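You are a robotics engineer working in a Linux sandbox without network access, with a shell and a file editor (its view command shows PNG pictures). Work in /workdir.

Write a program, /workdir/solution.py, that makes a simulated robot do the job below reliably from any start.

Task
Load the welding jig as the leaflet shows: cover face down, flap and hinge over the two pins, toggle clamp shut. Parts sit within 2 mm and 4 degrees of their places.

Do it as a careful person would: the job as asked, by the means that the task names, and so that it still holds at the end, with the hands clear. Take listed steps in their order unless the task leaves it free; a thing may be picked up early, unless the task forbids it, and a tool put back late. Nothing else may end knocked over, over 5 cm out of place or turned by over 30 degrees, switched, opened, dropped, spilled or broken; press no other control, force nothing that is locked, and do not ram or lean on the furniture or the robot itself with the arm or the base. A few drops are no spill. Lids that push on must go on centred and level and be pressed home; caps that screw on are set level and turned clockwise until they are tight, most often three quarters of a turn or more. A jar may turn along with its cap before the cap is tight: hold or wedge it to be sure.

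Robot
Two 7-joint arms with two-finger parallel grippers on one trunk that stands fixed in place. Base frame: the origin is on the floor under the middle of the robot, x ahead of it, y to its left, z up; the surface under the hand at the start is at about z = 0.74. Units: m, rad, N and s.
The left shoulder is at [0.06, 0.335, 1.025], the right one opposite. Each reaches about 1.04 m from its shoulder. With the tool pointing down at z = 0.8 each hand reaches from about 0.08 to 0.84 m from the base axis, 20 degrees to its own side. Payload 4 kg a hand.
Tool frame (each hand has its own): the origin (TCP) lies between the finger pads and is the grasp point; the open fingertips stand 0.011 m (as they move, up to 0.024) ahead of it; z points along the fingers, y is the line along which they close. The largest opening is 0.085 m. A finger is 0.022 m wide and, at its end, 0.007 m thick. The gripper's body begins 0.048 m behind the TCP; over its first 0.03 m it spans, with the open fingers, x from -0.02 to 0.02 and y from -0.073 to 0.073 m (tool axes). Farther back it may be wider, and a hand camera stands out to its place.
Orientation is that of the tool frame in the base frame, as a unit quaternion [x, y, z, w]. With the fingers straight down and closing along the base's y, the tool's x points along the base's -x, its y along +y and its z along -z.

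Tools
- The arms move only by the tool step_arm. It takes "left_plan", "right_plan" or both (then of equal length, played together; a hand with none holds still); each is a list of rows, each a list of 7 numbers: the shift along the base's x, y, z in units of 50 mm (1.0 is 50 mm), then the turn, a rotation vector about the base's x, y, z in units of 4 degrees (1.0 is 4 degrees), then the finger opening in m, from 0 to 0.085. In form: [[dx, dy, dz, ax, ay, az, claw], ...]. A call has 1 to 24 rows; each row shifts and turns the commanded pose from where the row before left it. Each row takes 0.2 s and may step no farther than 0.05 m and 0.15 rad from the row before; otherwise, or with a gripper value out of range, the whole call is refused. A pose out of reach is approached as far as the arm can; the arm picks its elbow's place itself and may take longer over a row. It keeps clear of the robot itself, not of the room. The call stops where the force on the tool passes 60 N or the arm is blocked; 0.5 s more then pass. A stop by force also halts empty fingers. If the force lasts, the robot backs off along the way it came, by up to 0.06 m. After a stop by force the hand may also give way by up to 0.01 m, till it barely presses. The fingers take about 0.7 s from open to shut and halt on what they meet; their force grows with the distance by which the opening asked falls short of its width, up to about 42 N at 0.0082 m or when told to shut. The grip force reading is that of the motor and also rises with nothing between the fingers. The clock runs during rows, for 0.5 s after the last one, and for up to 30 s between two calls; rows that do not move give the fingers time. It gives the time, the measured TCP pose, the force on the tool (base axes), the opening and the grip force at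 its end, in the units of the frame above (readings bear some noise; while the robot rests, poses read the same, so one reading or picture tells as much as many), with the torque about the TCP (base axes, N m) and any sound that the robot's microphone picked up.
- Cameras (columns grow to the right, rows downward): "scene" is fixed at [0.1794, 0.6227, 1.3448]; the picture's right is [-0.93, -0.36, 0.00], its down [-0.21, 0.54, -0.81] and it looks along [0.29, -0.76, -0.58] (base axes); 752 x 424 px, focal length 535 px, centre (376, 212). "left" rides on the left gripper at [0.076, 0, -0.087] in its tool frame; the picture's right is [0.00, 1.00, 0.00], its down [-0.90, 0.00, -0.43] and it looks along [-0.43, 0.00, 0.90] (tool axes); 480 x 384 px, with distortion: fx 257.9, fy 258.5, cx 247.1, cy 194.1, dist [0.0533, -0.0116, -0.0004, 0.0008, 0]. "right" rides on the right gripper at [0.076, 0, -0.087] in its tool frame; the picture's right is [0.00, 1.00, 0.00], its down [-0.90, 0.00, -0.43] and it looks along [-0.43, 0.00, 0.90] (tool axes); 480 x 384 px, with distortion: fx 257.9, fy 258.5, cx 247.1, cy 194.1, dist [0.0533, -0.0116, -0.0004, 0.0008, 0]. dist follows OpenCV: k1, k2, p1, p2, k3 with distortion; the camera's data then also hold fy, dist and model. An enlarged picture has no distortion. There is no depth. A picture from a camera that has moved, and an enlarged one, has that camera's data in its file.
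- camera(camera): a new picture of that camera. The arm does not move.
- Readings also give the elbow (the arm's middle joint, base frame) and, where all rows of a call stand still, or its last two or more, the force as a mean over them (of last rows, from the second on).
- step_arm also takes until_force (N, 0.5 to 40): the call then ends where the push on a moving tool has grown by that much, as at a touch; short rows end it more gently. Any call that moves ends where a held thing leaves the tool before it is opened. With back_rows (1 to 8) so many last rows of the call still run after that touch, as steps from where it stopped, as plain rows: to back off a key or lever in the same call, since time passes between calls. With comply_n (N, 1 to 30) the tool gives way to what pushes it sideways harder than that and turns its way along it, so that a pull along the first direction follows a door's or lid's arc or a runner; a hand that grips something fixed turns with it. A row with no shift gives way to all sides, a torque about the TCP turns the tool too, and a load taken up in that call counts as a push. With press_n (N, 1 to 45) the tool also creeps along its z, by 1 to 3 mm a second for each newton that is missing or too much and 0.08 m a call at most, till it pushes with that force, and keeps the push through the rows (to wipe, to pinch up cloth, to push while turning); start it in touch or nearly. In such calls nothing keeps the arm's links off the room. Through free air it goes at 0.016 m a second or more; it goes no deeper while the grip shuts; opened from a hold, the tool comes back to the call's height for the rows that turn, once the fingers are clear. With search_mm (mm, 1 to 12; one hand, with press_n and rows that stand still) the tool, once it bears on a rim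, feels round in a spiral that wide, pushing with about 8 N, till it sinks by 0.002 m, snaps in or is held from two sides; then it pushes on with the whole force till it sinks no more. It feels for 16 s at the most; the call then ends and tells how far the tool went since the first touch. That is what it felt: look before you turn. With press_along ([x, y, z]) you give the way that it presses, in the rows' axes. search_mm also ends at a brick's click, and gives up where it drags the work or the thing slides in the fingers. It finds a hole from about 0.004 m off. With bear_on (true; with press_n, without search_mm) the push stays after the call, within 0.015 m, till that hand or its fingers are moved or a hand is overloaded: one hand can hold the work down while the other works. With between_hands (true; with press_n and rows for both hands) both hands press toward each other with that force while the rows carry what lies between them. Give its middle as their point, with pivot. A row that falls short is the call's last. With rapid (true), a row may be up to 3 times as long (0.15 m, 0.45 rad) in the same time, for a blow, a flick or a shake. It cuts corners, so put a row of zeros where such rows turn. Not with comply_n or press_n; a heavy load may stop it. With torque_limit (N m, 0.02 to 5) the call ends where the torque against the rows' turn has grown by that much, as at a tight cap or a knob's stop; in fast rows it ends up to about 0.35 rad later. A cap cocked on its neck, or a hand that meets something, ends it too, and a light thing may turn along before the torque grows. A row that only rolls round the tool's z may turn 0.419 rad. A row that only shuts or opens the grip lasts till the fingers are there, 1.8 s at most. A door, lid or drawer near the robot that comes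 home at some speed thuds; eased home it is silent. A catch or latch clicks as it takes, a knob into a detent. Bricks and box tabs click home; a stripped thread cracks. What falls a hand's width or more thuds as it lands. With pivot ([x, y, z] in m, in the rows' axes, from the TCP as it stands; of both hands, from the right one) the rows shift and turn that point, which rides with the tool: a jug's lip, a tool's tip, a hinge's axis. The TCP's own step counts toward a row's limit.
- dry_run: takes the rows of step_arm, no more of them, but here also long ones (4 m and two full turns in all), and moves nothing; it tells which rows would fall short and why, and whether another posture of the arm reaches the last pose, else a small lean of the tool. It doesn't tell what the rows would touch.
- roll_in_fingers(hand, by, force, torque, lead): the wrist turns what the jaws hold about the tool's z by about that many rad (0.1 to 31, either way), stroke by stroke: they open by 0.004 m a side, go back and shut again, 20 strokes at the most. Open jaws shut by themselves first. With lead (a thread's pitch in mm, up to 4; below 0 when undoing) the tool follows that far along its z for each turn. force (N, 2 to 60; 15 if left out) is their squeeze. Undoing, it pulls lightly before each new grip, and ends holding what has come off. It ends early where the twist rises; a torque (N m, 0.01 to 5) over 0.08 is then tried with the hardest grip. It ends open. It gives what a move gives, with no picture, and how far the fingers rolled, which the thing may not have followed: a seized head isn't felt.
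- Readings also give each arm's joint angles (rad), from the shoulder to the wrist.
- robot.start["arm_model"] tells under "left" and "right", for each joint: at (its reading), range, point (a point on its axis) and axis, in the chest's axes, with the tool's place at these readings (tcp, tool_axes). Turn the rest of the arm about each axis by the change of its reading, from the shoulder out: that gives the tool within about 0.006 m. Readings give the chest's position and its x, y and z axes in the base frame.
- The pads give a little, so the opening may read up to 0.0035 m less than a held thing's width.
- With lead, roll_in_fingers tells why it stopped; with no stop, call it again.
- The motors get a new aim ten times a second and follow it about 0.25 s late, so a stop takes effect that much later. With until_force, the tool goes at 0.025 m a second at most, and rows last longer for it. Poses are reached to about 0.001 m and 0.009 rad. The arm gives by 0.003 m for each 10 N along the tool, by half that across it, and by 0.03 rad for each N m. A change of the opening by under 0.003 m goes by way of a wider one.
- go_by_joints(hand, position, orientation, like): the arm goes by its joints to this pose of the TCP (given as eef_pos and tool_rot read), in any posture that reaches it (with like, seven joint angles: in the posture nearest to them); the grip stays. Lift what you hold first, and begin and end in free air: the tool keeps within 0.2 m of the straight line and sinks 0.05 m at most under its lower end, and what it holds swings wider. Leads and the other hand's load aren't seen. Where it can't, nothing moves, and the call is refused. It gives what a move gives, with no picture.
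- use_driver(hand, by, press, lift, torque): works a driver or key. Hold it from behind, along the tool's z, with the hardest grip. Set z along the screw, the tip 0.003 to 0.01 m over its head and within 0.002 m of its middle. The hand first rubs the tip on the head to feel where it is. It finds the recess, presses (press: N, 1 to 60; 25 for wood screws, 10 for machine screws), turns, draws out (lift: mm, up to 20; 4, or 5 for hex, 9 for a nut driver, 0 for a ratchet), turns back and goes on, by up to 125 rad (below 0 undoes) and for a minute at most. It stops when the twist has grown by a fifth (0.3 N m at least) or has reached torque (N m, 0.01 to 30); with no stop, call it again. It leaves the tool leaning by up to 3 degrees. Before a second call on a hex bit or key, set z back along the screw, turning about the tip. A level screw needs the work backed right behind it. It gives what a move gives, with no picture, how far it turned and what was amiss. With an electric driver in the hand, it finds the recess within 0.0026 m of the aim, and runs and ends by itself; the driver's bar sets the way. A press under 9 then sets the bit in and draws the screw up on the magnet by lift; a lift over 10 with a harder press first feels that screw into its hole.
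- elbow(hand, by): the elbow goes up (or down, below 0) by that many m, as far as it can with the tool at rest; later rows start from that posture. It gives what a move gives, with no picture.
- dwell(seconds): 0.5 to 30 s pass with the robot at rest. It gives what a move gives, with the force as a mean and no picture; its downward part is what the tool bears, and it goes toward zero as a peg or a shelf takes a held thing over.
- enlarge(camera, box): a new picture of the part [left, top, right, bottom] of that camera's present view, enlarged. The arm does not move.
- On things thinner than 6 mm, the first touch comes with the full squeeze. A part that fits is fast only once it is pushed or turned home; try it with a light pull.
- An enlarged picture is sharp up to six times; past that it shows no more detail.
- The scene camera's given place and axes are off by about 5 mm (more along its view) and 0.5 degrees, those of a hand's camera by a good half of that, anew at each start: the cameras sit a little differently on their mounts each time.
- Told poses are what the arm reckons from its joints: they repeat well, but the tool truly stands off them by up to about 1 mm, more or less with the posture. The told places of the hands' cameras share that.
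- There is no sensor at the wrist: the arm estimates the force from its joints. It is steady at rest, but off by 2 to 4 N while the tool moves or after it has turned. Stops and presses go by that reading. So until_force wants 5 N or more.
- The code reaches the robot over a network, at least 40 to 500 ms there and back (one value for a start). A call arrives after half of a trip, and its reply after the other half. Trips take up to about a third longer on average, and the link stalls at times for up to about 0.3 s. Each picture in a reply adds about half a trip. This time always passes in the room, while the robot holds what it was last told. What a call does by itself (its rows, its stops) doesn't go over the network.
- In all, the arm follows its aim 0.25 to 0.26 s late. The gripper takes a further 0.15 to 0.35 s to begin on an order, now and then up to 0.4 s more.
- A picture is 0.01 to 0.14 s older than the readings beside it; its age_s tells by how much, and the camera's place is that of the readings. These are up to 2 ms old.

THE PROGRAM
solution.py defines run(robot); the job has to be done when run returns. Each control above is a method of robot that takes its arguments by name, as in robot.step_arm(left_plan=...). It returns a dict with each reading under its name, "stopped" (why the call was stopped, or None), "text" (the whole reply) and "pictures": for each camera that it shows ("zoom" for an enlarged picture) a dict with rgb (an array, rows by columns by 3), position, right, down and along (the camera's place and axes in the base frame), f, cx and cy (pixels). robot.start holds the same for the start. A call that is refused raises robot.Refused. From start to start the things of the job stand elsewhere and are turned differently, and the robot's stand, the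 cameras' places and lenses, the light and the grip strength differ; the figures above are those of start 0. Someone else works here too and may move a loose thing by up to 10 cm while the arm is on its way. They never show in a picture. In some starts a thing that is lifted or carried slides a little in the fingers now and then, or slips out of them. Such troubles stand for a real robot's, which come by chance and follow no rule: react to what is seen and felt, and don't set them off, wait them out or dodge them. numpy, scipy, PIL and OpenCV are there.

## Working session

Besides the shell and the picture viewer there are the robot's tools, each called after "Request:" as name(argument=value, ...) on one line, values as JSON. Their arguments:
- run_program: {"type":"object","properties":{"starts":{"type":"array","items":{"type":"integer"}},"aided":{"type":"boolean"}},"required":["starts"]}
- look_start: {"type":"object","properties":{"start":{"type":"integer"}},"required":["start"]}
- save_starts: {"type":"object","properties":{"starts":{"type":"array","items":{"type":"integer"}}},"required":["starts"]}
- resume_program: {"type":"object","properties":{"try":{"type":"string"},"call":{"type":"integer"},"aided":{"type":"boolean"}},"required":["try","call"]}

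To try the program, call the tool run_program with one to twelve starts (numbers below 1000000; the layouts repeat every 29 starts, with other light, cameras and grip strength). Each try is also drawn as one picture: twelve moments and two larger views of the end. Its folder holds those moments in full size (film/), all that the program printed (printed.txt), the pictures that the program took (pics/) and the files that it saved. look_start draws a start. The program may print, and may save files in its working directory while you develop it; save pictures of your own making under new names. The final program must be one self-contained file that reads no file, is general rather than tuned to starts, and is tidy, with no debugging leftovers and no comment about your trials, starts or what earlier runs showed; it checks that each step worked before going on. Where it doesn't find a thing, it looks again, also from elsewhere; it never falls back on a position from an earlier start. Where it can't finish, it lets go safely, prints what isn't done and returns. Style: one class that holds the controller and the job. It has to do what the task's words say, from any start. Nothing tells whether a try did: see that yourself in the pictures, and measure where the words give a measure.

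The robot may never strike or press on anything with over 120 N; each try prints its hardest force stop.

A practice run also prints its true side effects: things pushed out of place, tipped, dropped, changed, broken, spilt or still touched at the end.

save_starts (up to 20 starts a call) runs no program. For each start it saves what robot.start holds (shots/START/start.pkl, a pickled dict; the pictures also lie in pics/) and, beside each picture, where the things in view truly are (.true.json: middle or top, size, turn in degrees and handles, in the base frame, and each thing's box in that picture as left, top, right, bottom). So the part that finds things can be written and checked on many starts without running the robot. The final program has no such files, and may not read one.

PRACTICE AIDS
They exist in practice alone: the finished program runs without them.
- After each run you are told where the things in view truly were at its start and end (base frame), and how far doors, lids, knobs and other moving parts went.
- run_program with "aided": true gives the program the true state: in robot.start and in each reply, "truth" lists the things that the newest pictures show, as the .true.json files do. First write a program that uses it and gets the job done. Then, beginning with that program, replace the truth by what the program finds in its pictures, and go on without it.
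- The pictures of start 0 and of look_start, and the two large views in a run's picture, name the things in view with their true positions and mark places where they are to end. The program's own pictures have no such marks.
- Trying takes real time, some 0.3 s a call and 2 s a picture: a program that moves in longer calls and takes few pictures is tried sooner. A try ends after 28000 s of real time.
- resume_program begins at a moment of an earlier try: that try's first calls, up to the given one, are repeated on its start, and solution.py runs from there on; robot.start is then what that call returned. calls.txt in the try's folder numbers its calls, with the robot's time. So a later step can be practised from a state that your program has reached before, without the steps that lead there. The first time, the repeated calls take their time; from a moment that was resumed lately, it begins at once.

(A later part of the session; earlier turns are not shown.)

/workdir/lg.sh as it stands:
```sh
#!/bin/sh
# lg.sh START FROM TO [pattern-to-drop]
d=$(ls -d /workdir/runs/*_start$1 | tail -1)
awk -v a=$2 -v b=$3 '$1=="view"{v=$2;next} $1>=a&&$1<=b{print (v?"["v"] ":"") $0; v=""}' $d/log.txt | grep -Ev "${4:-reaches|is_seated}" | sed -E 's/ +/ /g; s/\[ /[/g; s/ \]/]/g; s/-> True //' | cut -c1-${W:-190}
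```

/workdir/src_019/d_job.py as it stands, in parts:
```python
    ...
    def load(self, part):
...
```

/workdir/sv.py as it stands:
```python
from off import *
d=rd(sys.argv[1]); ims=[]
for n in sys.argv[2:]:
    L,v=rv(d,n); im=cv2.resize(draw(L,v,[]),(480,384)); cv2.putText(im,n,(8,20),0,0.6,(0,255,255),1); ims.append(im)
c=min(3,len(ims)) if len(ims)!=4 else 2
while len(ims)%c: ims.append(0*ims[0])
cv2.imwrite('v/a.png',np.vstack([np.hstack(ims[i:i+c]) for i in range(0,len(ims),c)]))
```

```bash
cd /workdir && python - <<'E'
import pickle,numpy as np
np.set_printoptions(precision=3,suppress=True)
s=pickle.load(open('shots/0/start.pkl','rb'))
m=s['arm_model']
for h in ('right','left'):
    for k,v in m[h].items():
        if k=='joints':
            for j in v: print(j)
        else: print(k,v)
E
W=420 ./lg.sh 18 30 100 | grep UNREACH; W=400 ./lg.sh 25 0 45 | grep -E 'UNREACH'; sed -n 1,6p runs/019_start25/calls.txt; ls shots | tr '\n' ' '
```

```text
at [-0.18867, 0.307, -0.80372, 1.52926, 0.22166, 1.39818, 2.51327]
range [[-3.05433, 3.05433], [-2.19911, 2.19911], [-3.05433, 3.05433], [0.03491, 2.53073], [-3.05433, 3.05433], [-2.04204, 2.04204], [-3.05433, 3.05433]]
point [[0.06, -0.33, -0.1284], [0.059, -0.3353, 0.0], [0.1202, -0.3535, 0.2005], [0.1792, -0.3602, 0.4025], [0.3418, -0.2341, 0.3685], [0.426, -0.1725, 0.3505], [0.4261, -0.1721, 0.183]]
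axis [[0.0, 0.0, 1.0], [0.1876, 0.9822, 0.0], [-0.2968, 0.0567, -0.9533], [-0.5439, 0.8105, 0.2175], [-0.7966, -0.5802, 0.1699], [-0.5886, 0.8084, 0.001], [-0.0009, -0.0019, 1.0]]
slides [False, False, False, False, False, False, False]
tcp [0.4262, -0.1718, 0.041]
tool_axes [[-1.0, -0.001, -0.0009], [-0.001, 1.0, 0.0019], [0.0009, 0.0019, -1.0]]
at [0.06597, 0.33999, -0.61872, 1.32383, 0.19583, 1.53781, 2.47941]
range [[-3.05433, 3.05433], [-2.19911, 2.19911], [-3.05433, 3.05433], [0.03491, 2.53073], [-3.05433, 3.05433], [-2.04204, 2.04204], [-3.05433, 3.05433]]
point [[0.06, 0.33, -0.1284], [0.0604, 0.3354, 0.0], [0.1308, 0.3371, 0.1983], [0.1969, 0.3275, 0.3979], [0.3572, 0.1943, 0.3923], [0.4405, 0.1289, 0.3888], [0.4405, 0.1289, 0.2214]]
axis [[0.0, 0.0, -1.0], [0.0659, 0.9978, 0.0], [0.3327, -0.022, 0.9428], [0.5993, 0.7768, -0.1934], [0.7873, -0.6156, -0.0328], [0.616, 0.7877, 0.001], [0.0008, 0.0007, -1.0]]
slides [False, False, False, False, False, False, False]
tcp [0.4407, 0.129, 0.0793]
tool_axes [[-1.0, 0.0015, -0.0008], [0.0015, 1.0, 0.0007], [0.0008, 0.0007, -1.0]]
 76 move Jv<[80.1 -19.9 294.5] h-179.9 [-0.1 -0.]> Jv<[-103.2 529.5 294.5] h90.2 [-0. -0.]> err [180.5 -549.8 -53.] [-0.1 -0.3 89.7] F[-1.4, 0.3, -3.1] w0.0852 UNREACH 59, 0.0708, 1.1931] left hand out of reach, approached as far as the arm can: row 3 (row 3: joint 4 at its end (1 is at the shoulder); short by 0.019 m and 0.0 rad) right_eef_pos: [0.3791, -0.4201, 1.
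 79 move Jv<[-1.9 26.3 160.] h-89.8 [0. 20.]> err [-5.3 -16.4 5.7] [-1. -0.3 -0.1] F[-2.5, -3.8, -1.2] w0.0852 UNREACH 46, -0.313, 1.402] right hand out of reach, approached as far as the arm can: row 10 (row 10: the arm would meet the other arm; short by 0.019 m and 0.017 rad) right joints allow a turn about the tool
[14] 80 move Jv<[55.1 52.5 160.] h-169.8 [-0. -5.]> err [-62.9 -42.5 5.2] [19.6 -16.8 78.7] F[-2.7, -2.7, -2.5] w0.0852 UNREACH 9, -0.3122, 1.402] right hand out of reach, approached as far as the arm can: row 1 (row 1: the arm would meet the other arm; short by 0.006 m and 0.105 rad) right joints allow a turn about the tool's
1 9.1 s go_by_joints
2 12.1 s go_by_joints
3 15.8 s step_arm
4 16.0 s enlarge
5 18.1 s step_arm
6 18.3 s enlarge
0 1 10 11 12 13 14 15 16 17 18 19 2 20 21 22 23 24 25 26 27 28 3 4 5 6 7 8 9 
```

View /workdir/runs/019_start25/film.png

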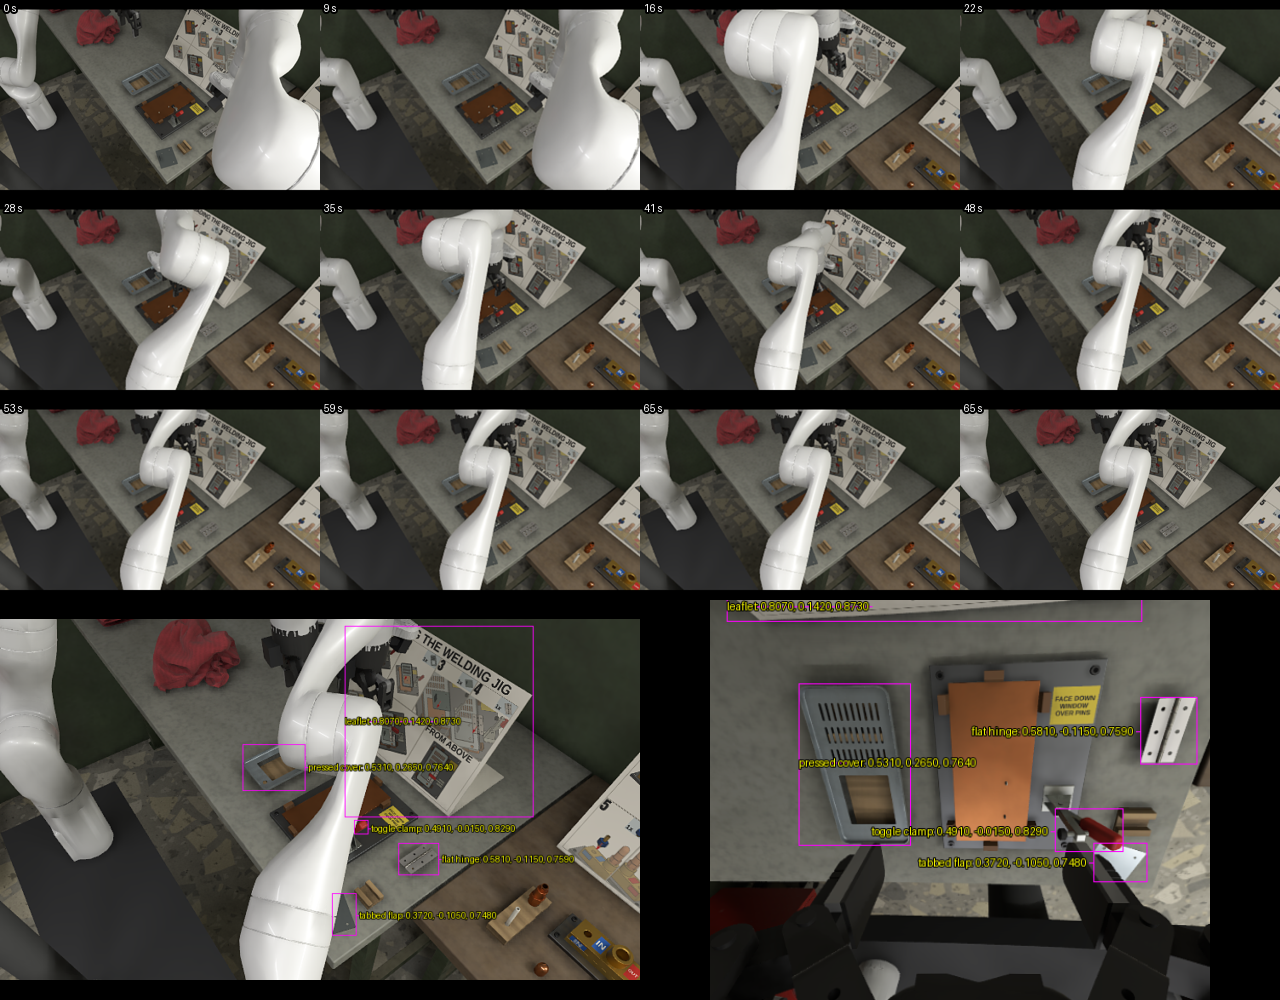

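```bash
cd /workdir && grep -A3 UNREACH runs/017_start14/log.txt | sed -E 's/ +/ /g' | cut -c1-150;  ./lg.sh 26 0 760 'reaches|move|best_fit|route|choose|== (locate|transfer)|sense|pick|lower' | cut -c1-150 | sed -E 's/J<[^>]*> 0.025 -> //'; ./lg.sh 26 25 40 'reaches|best_fit' | cut -c1-150
```

```text
 169 move Jv<[ 68.5 -12.5 180. ] h170.1 [ 0. -5.]> -> True err [-12.7 12.8 -4.4] [-0.7 -1. 1.4] F[0.5, 0.9, -1.0] w0.0852 UNREACH
 view 35
 173 move Jv<[ 0.1 13.5 180. ] h90.1 [ 0. 20.]> -> True err [-0. -0.1 0.8] [0.2 0.1 0.2] F[1.5, 1.9, -1.1] w0.0852 
 view 36
[7] 35 calibrate (v2, v3, v4, v5, v6, v7) -> None jig [430.5 -8.7 756.] -0.15 mount [-1.9 -2.3 3.7] [-0.1 0. -0.1]
44 feel_bed (v2, v3, v4) -> 0.7558
44 calibrate (v2, v3, v4, v5, v6, v7) -> None jig [430.5 -8.7 755.8] -0.15 mount [-1.9 -2.4 3.9] [-0.1 0. -0.1]
[13] 78 calibrate (v8, v9, v10, v11, v12, v13) -> None jig [429.9 -10.7 755.8] -0.15 mount [-1.2 -0.2 2.4] [-0.1 0. 0.1]
87 feel_bed (v8, v9, v10) -> 0.7554
87 calibrate (v8, v9, v10, v11, v12, v13) -> None jig [429.9 -10.7 755.4] -0.15 mount [-1.2 -0.3 2.7] [-0.1 0. 0.1]
99 inspect flap (0.9049, J<[-166.6 -181.2 -16.3] h-18.8 [-0.1 0.3]>)
113 inspect cover (0.8593, J<[-0. 175.2 4.5] h-0.1 [-0.2 -0.9]>)
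138 == set_down 
150 inspect cover (0.9463, J<[-1.1 106.1 6.7] h-0.5 [-2.6 -0.4]>)
158 inspect cover (0.8832, J<[-1.3 106.1 6.1] h-0.4 [-2.8 -0.3]>)
183 == set_down 
196 inspect cover (0.8514, J<[-1.3 9.4 4.4] h2.4 [5. -0.4]>)
253 inspect cover (0.829, J<[-0.5 -0.1 -0.3] h0.0 [0.6 0.5]>)
267 inspect flap (0.9188, J<[-165.3 -181. -14.8] h-18.8 [0.3 -0.2]>)
276 == set_down 
289 inspect flap (0.9566, J<[-162.2 -211.2 -14.4] h-19.1 [0.6 -0.3]>)
297 inspect flap (0.915, J<[-161.7 -211. -13.6] h-19.1 [0.4 -0.6]>)
323 == set_down 
335 inspect flap (0.9352, J<[-90.8 -21.5 10.2] h-2.2 [1.8 -0.2]>)
343 inspect flap (0.9063, J<[-91.2 -21.8 9.5] h-2.2 [1.6 -0.1]>)
384 inspect flap (0.8617, J<[-40. 0.4 1.2] h0.0 [0.8 -0.5]>)
393 inspect hinge (0.9613, J<[51.7 -205.3 0.9] h-0.1 [-0.3 -0.3]>)
418 == set_down 
430 inspect hinge (0.925, J<[70.2 -159. -10.5] h155.2 [-1. 0.2]>)
438 inspect hinge (0.9327, J<[70.1 -158.9 -11.1] h155.4 [-0.4 -0.1]>)
453 == set_down 
468 inspect hinge (0.9359, J<[72.5 -160.6 -12.3] h154.4 [-0.5 -0.5]>)
514 inspect hinge (0.9522, J<[-39.5 -30.7 5.7] h0.6 [-0.1 -0.2]>)
596 == set_down 
611 inspect hinge (0.9485, J<[-39.7 -30.8 6.3] h0.2 [0. -0.3]>)
628 == set_down 
641 inspect hinge (0.9506, J<[-38.7 -31.2 6.5] h0.5 [0.1 -0.3]>)
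728 == set_down 
743 inspect hinge (0.9497, J<[-39.5 -31. 6.6] h0.9 [0.1 -0.3]>)
[4] 26 move Jv<[-20. -25. 150.] h-10.0 [-0. -0.]> err [-0. 0. -0.5] [-0.1 0. 0.2] F[0.7, 0.9, 0.2] w0.0851 
[5] 31 move Jv<[-20. -25. 150.] h-90.0 [0. -0.]> err [0.1 -0.3 -0.2] [0.1 0.1 0.1] F[0.4, 2.4, -0.3] w0.0851 
[6] 35 move Jv<[-20. -25. 150.] h-180.0 [0. -0.]> err [0.5 -0.4 -0.3] [0. 0.2 -0.3] F[0.8, 2.9, 0.9] w0.0851 
[7] 35 calibrate (v2, v3, v4, v5, v6, v7) -> None jig [430.5 -8.7 756.] -0.15 mount [-1.9 -2.3 3.7] [-0.1 0. -0.1]
 39 move Jv<[40. 25. 160.] h180.0 [0. -0.]> Jv<[40. 25. 49.2] h180.0 [0. -0.]> err [-0.9 0. -0.2] [-0.2 -0.1 0.] F[-0.1, 2.1, 1.3] w0.0 
```

```bash
cd /workdir && ./lg.sh 26 400 440 'reaches|best_fit|choose|== (locate|transfer)' | cut -c1-190
```

```text
[64] 403 move Jv<[51.4 -198.1 45.] h-90.1 [0.3 -5.3]> err [-0.7 0.3 -0.7] [-0.2 -0. -0.2] F[1.2, -1.0, 0.5] w0.0851 
 407 move Jv<[51.6 -200.9 15.1] h-90.1 [0.3 -5.3]> err [0.2 0.2 0.7] [-0. -0. 0.3] F[0.2, 0.5, 0.8] w0.0851 
 410 move F[0.6, 0.1, 1.1] w0.0749 
410 pick hinge J<[51.7 -205.3 0.9] h-0.1 [-0.3 -0.3]> ff25.0
 412 move Jv<[52. -200.7 38.9] h-89.8 [0.3 -5.3]> err [0. -0.1 0.1] [-0.1 -0.1 0.] F[0.6, -1.0, 0.7] w0.0749 
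412 sense_grip hinge v<[0.3 4.6 15.8] h-89.6 [0.2 -5.2]> w0.0749
 414 move Jv<[52. -200.8 39.8] h-89.7 [0.4 -5.4]> err [0. 0.2 0.] [0. 0. -0.] F[0.2, -1.3, 0.6] w0.0749 
414 sense_grip hinge v<[0.2 4.6 15.8] h-89.6 [0.2 -5.3]> w0.0749
414 route arr Jv<[-39.8 -26.4 40.8] h-89.6 [0.2 -5.3]> -> (Jv<[60. -210. 39.8] h-89.7 [0.4 -5.4]>, Jv<[60. -20. 40.8] h-89.6 [0.2 -5.3]>, Jv<[-39.8 -26.4 40.8] h-89.6 [0.2 -5.3]>)
 418 move Jv<[60. -20. 40.8] h-89.6 [0.2 -5.3]> Jv<[-39.8 -26.4 40.8] h-89.6 [0.2 -5.3]> -> False err [98.6 -95. -1.] [-0.2 -0. 0.] F[0.2, 0.2, 0.4] w0.0605 STOP row 9: the held thing left t
418 sense_grip hinge -> False v<[0.2 4.6 15.8] h-89.6 [0.2 -5.3]> w0.0605
418 == set_down 
 420 move F[0.8, -0.3, -0.2] w0.0851 
 422 move Jv<[59.8 -120.9 59.6] h-89.8 [0.2 -5.4]> err [-0.3 0.6 0.3] [-0. -0. -0.1] F[0.1, -0.2, -0.7] w0.0851 
 423 move Jv<[59.5 -113.3 139.3] h-89.8 [0.2 -5.4]> Jv<[59.5 -113.3 160.] h-89.8 [0.2 -5.4]> err [0.4 -0.5 -0.1] [0.2 -0.2 0.] F[0.5, 0.0, -0.2] w0.0851 
 425 move Jv<[58.9 -142.2 160.] h-89.8 [-0. 20.]> err [-0.6 0.1 -0.8] [-0.1 0.3 0.2] F[1.1, 0.0, 0.4] w0.0851 
[68] 430 move Jv<[112.6 -116.1 160.] h-169.8 [0. -5.]> err [0.4 0.1 1.] [-0.2 0. 0.2] F[-0.2, 0.3, 0.4] w0.0851 
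430 inspect hinge J<[58.8 -125.7 24.] h0.0 [-0.2 -0.]> 0.025 -> (0.925, J<[70.2 -159. -10.5] h155.2 [-1. 0.2]>)
 433 move Jv<[133.4 -147.7 160.] h-169.8 [0. -5.]> err [0.2 -0.9 0.] [-0. -0.1 -0.1] F[1.4, 0.3, 0.4] w0.0851 
[70] 438 move Jv<[70.2 -173.9 160.] h-89.8 [-0. 20.]> err [0.4 -0.1 0.] [-0.1 0. -0.1] F[0.5, -0.1, 1.2] w0.0851 
438 inspect hinge J<[70.2 -159. -10.5] h155.2 [-1. 0.2]> 0.025 -> (0.9327, J<[70.1 -158.9 -11.1] h155.4 [-0.4 -0.1]>)
```

```bash
cd /workdir && n=$(ls runs/019_start26/view*.pkl | tail -1 | sed -E 's/.*view0*([0-9]+).pkl/\1/'); m=$(awk '/view/{v=$2} /^611 inspect/{print v}' runs/019_start26/log.txt); python sv.py 26 62 64 70 71 $((m-1)) $m
```

```text
(no output)
```

View /workdir/v/a.png

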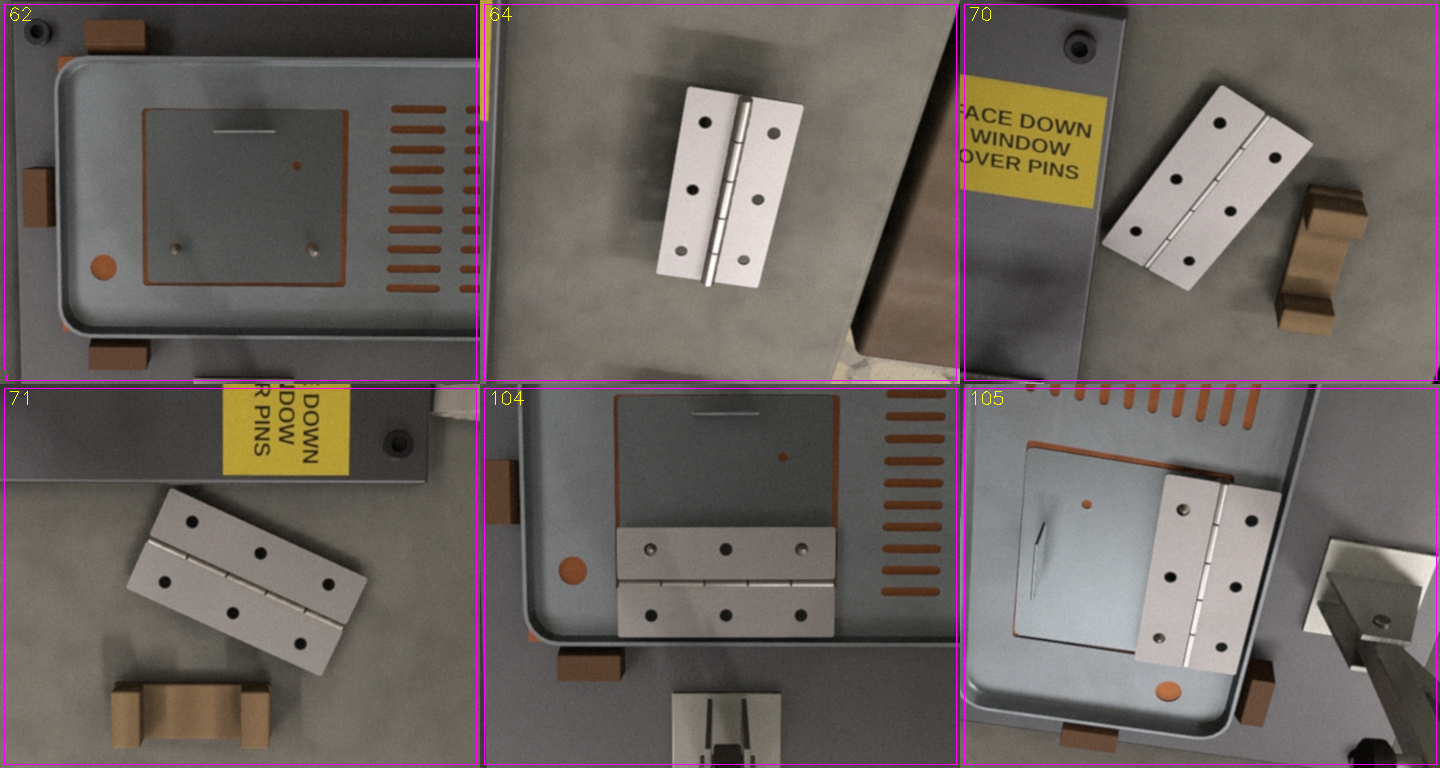

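```bash
cd /workdir && cat src/a_head.py src/b_motion.py
```

```text
"""Load the welding jig: cover face down, flap and hinge over the pins, toggle clamp shut.

Everything is found by fitting edge models to the hand cameras' pictures. Poses are 4 x 4
matrices in the base frame. The jig's frame lies in the middle of its copper bed, with x
along the bed away from the pins and the clamp on the -y side. A part's frame lies in the
middle of its underside and has the jig's axes when the part is seated.
"""
from itertools import pairwise, permutations, product
from types import SimpleNamespace

import cv2
import numpy as np
from scipy import fft
from scipy.optimize import least_squares
from scipy.spatial.transform import Rotation

MM = 0.001


def shift(x=0.0, y=0.0, z=0.0):
    pose = np.eye(4)
    pose[:3, 3] = x, y, z
    return pose


def turn(x=0.0, y=0.0, z=0.0):
    """The pose turned by this rotation vector, in degrees."""
    pose = np.eye(4)
    pose[:3, :3] = cv2.Rodrigues(np.radians([x, y, z]))[0]
    return pose


def inverse(pose):
    return np.linalg.inv(pose)


def apply(pose, points):
    return np.asarray(points) @ pose[:3, :3].T + pose[:3, 3]


def rotation(pose):
    """A pose's rotation vector, in degrees."""
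    return Rotation.from_matrix(pose[:3, :3]).as_rotvec(degrees=True)


def heading(pose):
    """How far a pose's y axis is turned about the vertical, in degrees."""
    return np.degrees(np.arctan2(-pose[0, 1], pose[1, 1]))


def distance(pose, other):
    return np.linalg.norm((pose - other)[:3, 3])


def lean(pose):
    """How far a pose's z axis is from the vertical, in degrees."""
    return np.degrees(np.arccos(min(abs(pose[2, 2]), 1)))


def unit(vectors):
    return vectors / np.maximum(np.linalg.norm(vectors, axis=-1, keepdims=True), 1e-12)


# An edge model has a row for each sample: its point, its tangent and the height of the wall
# under it. The material lies to the left of the tangent. Sizes are given in mm.

def line(start, end, count, wall=0.0):
    start, end = np.array(start, float), np.array(end, float)
    points = start + (np.arange(count)[:, None] + 0.5) / count * (end - start)
    return np.c_[points * MM, np.tile([*unit(end - start), wall * MM], (count, 1))]


def outline(x0, x1, y0, y1, z, spacing, wall=0.0, corner=2.0, opening=False):
    corners = np.array([(x0, y0, z), (x1, y0, z), (x1, y1, z), (x0, y1, z)], float)
    if opening:
        corners = corners[::-1]
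    sides = []
    for start, end in zip(corners, np.roll(corners, -1, axis=0)):
        trim = corner * unit(end - start)
        count = round((np.linalg.norm(end - start) - 2 * corner) / spacing)
        sides.append(line(start + trim, end - trim, max(count, 1), wall))
    return np.vstack(sides)


def hole(x, y, z, diameter, count):
    angle = np.arange(count) * 2 * np.pi / count
    cos, sin, one = np.cos(angle), np.sin(angle), np.ones(count)
    points = np.c_[x + diameter / 2 * cos, y + diameter / 2 * sin, z * one]
    return np.c_[points * MM, sin, -cos, 0 * one, z * MM * one]


def fingertip(width):
    """How far the fingertips stand ahead of the TCP at this opening."""
    return np.sqrt(0.0575 ** 2 - (width / 2 - 0.0055) ** 2) - 0.033


def tool_pose(position, yaw, tilt=0.0):
    """Fingers down, the camera on the -x side at yaw 0; a tilt swings the camera upward."""
    return shift(*position) @ turn(z=yaw) @ turn(y=180 + tilt)


def tips_at(position, yaw, tilt=0.0, width=0.0):
    return tool_pose(position, yaw, tilt) @ shift(z=-fingertip(width))


def grasp_by(tips, yaw, tilt, width, opening, leeway, weak=False):
    """A way to hold a part, in mm: where in its frame the fingertips go (z is that of their lower
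    corner), its width between them, their opening to come with, and how far they may stop short."""
    position = np.add(tips, (0, 0, 11 * abs(np.sin(np.radians(tilt))))) * MM
    return SimpleNamespace(pose=tips_at(position, yaw, tilt, width * MM), width=width * MM,
                           opening=opening * MM, leeway=leeway * MM, weak=weak)


def on_lever(angle, out, above=0.0):
    """A point in the jig's frame, given from the clamp's pivot in axes turned by angle."""
    return apply(shift(-0.04, -0.088, 0.028) @ turn(x=angle), (0, out, above))


SIDE = {"left": 1, "right": -1}
CAMERA = shift(0.076, 0, -0.087) @ turn(y=-25.5) @ turn(z=90)
WIDE_OPEN = 0.085
TABLE_Z = 0.74
BED_HEIGHT = 16 * MM
SHEET = 1.2
TRIES = 10

# At this height over the bed the TCP passes over the open clamp.
TRAVEL_HEIGHT = 0.16

# The clamp arm's angle when open, and the handle's angle to the arm.
CLAMP_OPEN = 95
HANDLE = 22.8

# Balls (centre, radius) around the open clamp; the last, large one stands for the leaflet.
OBSTACLES = np.array(
    [(*on_lever(-90, out), 0.018) for out in (0, 0.02)]
    + [(*on_lever(CLAMP_OPEN, out), 0.009) for out in np.linspace(0.02, 0.064, 5)]
    + [(*on_lever(CLAMP_OPEN + HANDLE, out), 0.01) for out in np.linspace(0.03, 0.082, 6)]
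    + [(*on_lever(CLAMP_OPEN, 0.059, -0.012), 0.011), (1.82, 0, -1.11, 2)])

# Shares of a model's edges that bear out a partly hidden thing where it is expected, that make
# a sighting worth a closer look, that make it certain, and that leave nothing to improve.
BORNE_OUT = 0.55
LIKELY = 0.63
CERTAIN = 0.73
CLEAR = 0.82

JIG = SimpleNamespace(
    name="jig", radius=0.17, grid=2.5 * MM,
    edges=np.vstack([outline(-111, 111, -53, 53, 0, 5, wall=5),
                     outline(60.8, 103.2, -122.2, -69.8, -5, 5)]))

# A part also has its usual hand, the height over the bed at which it is carried, the turns at
# which it looks alike, its seats in the jig's frame and its grasps: the cover between window and
# rim or by the rim alone, the flap by its tab, the hinge by its ends or its knuckle.
COVER = SimpleNamespace(
    name="cover", hand="left", radius=0.125, grid=1.5 * MM, lift=0.032, lookalikes=(0, 180),
    edges=np.vstack([outline(-109.4, 109.4, -51.9, 51.9, 8, 8, wall=8, corner=12),
                     outline(-79, -1, -34, 34, SHEET, 4, wall=SHEET, opening=True),
                     hole(-94.5, -27, SHEET, 10, 12)]
                    + [outline(x - 10, x + 10, y - 1.5, y + 1.5, SHEET, 20, wall=SHEET,
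                               corner=1.4, opening=True)
                       for x in (25.3, 53.4, 81.5) for y in np.linspace(-34.2, 34.2, 10)]),
    seats=[shift()],
    grasps=[grasp_by((-15 - tilt / 10, side * 43, -5), 90 - 90 * way, way * tilt, 18, 32, 7)
            for side, way, tilt in product((1, -1), (1, -1), (0, 12, 24))]
    + [grasp_by((20, side * 51.5, 0.5), yaw, 0, SHEET, 14, 4, weak=True)
       for side, yaw in product((1, -1), (0, 180))])
FLAP = SimpleNamespace(
    name="flap", hand="right", radius=0.05, grid=1.5 * MM, lift=0.028, lookalikes=(0, 180, 90, 270),
    edges=np.vstack([outline(-37, 37, -33, 33, SHEET, 5, wall=SHEET),
                     hole(-26, -19.5, SHEET, 4.5, 14), hole(26, -19.5, SHEET, 4.5, 14),
                     hole(20, 12, SHEET, 3.3, 14),
                     line((-11, 26, 17), (11, 26, 17), 10)]),
    seats=[shift(-0.04)],
    grasps=[grasp_by((0, 26, 3.5 - abs(tilt) / 20), yaw, tilt, SHEET, 10, 8)
            for yaw, tilt in product((0, 180), range(-40, 41, 10))])
HINGE = SimpleNamespace(
    name="hinge", hand="right", radius=0.043, grid=1.5 * MM, lift=0.025, lookalikes=(0,),
    edges=np.vstack([outline(-37.5, 37.5, -19, 19, SHEET, 5, wall=SHEET)]
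                    + [hole(x, y, SHEET, 4.5, 10) for x in (-26, 0, 26) for y in (-11.5, 11.5)]),
    seats=[shift(-0.04, -0.031, SHEET * MM) @ turn(z=yaw) for yaw in (0, 180)],
    grasps=[grasp_by((0, way * y, -1.5), -90 * way, tilt, 75, 85, 4) for way in (1, -1)
            for tilt, y in ((25, 5), (10, 0), (-5, 3), (-15, -2), (-25, -5), (-35, -6))]
    + [grasp_by((0, 0, 0.7), yaw, tilt, 5, 14, 3, weak=True)
       for yaw, tilt in product((0, 180), range(-40, 41, 20))])
PARTS = COVER, FLAP, HINGE

# A free patch of the jig's base plate, where a small part can wait or be taken afresh.
LAY_BY = [shift(0.06, -0.1, -0.005) @ turn(z=yaw) for yaw in (0, 180)]


class JigLoader:
    """Works with one hand at a time, while the other waits at the side."""

    def __init__(self, robot):
        self.robot = robot
        self.state = robot.start
        self.hand = "right"
        self.claw = WIDE_OPEN
        self.mount = {hand: np.eye(4) for hand in SIDE}
        self.jigs = {}
        self.last_seen = {}
        self.missed = []
        self.grasp = None
        self.grip = None
        self.done = set()

    @property
    def jig(self):
        """The jig's pose as the working arm reckons it."""
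        return self.jigs[self.hand]

    # ---------------------------------------------------------------- moving

    @property
    def tool(self):
        pose = shift(*self.state[self.hand + "_eef_pos"])
        pose[:3, :3] = Rotation.from_quat(self.state[self.hand + "_tool_rot"]).as_matrix()
        return pose

    @property
    def width(self):
        return self.state[self.hand + "_width"]

    def twist(self, pose):
        """How far this tool pose is turned from the middle of the wrist's range, in degrees."""
        return (heading(pose) - SIDE[self.hand] * 145 + 180) % 360 - 180

    def path(self, poses, step):
        """Row-sized steps through these tool poses, turning the way that the wrist can."""
        def coordinates(pose):
            yaw = self.twist(pose) + SIDE[self.hand] * 145
            return np.r_[pose[:3, 3], yaw, rotation(inverse(tool_pose((0, 0, 0), yaw)) @ pose)]

        path = [poses[0]]
        for start, end in pairwise(map(coordinates, poses)):
            change = end - start
            angle = abs(change[3]) + np.linalg.norm(change[4:])
            count = int(max(np.linalg.norm(change[:3]) / step, angle / 8)) + 1
            path += [tool_pose(point[:3], point[3]) @ turn(*point[4:])
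                     for point in np.linspace(start, end, count + 1)[1:]]
        return path

    def rows(self, path):
        return [[*((end - start)[:3, 3] / 0.05).tolist(),
                 *(rotation(end @ inverse(start)) / 4).tolist(), self.claw]
                for start, end in pairwise(path)]

    def move(self, *poses, step=0.04, rest=2, **options):
        """Take the tool through these poses; tells whether nothing stopped it."""
        path = self.path([self.tool, *poses], step)
        rows = self.rows(path + rest * path[-1:])
        for first in range(0, len(rows), 24):
            plan = {self.hand + "_plan": rows[first:first + 24]}
            self.state = self.robot.step_arm(**plan, **options)
            if self.state["stopped"]:
                return False
        return True

    def travel(self, *poses, **options):
        """A move that has to arrive; the late news of a lost load is no reason to give up."""
        while not self.move(*poses, **options):
            if "left the tool" not in self.state["stopped"]:
                raise RuntimeError(f"the {self.hand} arm was blocked")

    def creep(self, pose, step=0.003, force=8):
        """Move slowly, stopping at a touch."""
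        return self.move(pose, step=step, until_force=force)

    def set_claw(self, opening):
        self.claw = opening
        self.travel(rest=5)

    def reaches(self, poses):
        path = self.path([self.tool, *poses], 0.04)
        path = [path[index] for index in np.linspace(0, len(path) - 1, 25).astype(int)]
        reply = self.robot.dry_run(**{self.hand + "_plan": self.rows(path)})
        return not reply.get(self.hand + " hand would fall short")

    def raised(self, pose, height=TRAVEL_HEIGHT):
        """This pose, lifted to at least that height over the bed."""
        return shift(z=max(self.jig[2, 3] + height - pose[2, 3], 0)) @ pose

    @staticmethod
    def waiting_pose(hand):
        return tool_pose((0.38, 0.42 * SIDE[hand], TABLE_Z + 0.31), 90 * SIDE[hand])

    def unwind_arms(self):
        """Bring both hands to the side, in a posture that leaves the wrists room to turn."""
        for hand in SIDE:
            pose = self.waiting_pose(hand)
            self.state = self.robot.go_by_joints(
                hand=hand, position=pose[:3, 3].tolist(),
                orientation=Rotation.from_matrix(pose[:3, :3]).as_quat().tolist(),
                like=[-0.5, 0.4, -0.7, 1.6, 0.3, 1.3, 1.4])

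    def withdraw(self):
        pose = self.waiting_pose(self.hand)
        self.claw = WIDE_OPEN
        self.travel(shift(z=pose[2, 3] - self.tool[2, 3]) @ self.tool, pose)

    def use(self, hand):
        """Change to this hand; at its first turn it takes its own measure of the jig."""
        if hand != self.hand:
            self.withdraw()
            jig, self.hand = self.jig, hand
            if hand not in self.jigs:
                self.measure_jig(jig)

    def clearance(self, poses, width, load=()):
        """How near the hand and its load (points in the tool's frame) come to an obstacle."""
        tip, half = fingertip(width), width / 2
        # Boxes in the tool's frame: x from and to, half the extent in y, z from and to.
        boxes = np.array([(-0.011, 0.011, half + 0.008, tip - 0.02, tip),
                          (-0.014, 0.014, half + 0.02, tip - 0.04, tip - 0.02),
                          (-0.02, 0.02, half + 0.033, tip - 0.058, tip - 0.04),
                          (-0.02, 0.02, 0.6 * half + 0.048, tip - 0.075, tip - 0.058),
                          (-0.02, 0.02, 0.25 * half + 0.063, -0.095, tip - 0.075),
                          (-0.037, 0.037, 0.043, -0.15, -0.075),
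                          (-0.06, 0.06, 0.06, -0.3, -0.15),
                          (0.03, 0.1, 0.025, -0.13, -0.07)])
        low = np.c_[boxes[:, 0], -boxes[:, 2], boxes[:, 3]]
        high = boxes[:, [1, 2, 4]]
        centres = np.array([apply(inverse(pose) @ self.jig, OBSTACLES[:, :3])
                            for pose in self.path(poses, 0.012)])[:, :, None]
        gaps = np.concatenate([centres - np.clip(centres, low, high),
                               centres - np.reshape(load, (-1, 3))], axis=2)
        return (np.linalg.norm(gaps, axis=3) - OBSTACLES[:, 3:]).min()

    def route(self, load, end):
        """The shortest way to carry a load low around the clamp, or else the way over it."""
        start = self.tool
        need = min(0.016, *(self.clearance([pose], self.width, load) for pose in (start, end)))
        spots = [apply(self.jig, (x, y, 0))
                 for x in (-0.15, -0.11, 0.03, 0.06) for y in (-0.21, -0.1, -0.02, 0.04)]
        routes = [[start, *(shift(*(spot - pose[:3, 3])[:2]) @ pose
                            for spot, pose in zip(stops, [start] * early + [end] * count)), end]
                  for count in range(3) for stops in permutations(spots, count)
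                  for early in range(count + 1)]
        routes.sort(key=lambda route: sum(distance(a, b) for a, b in pairwise(route)))
        for route in routes:
            if self.clearance(route, self.width, load) > need - MM:
                return route[1:]
        return [self.raised(start), self.raised(end), end]
```

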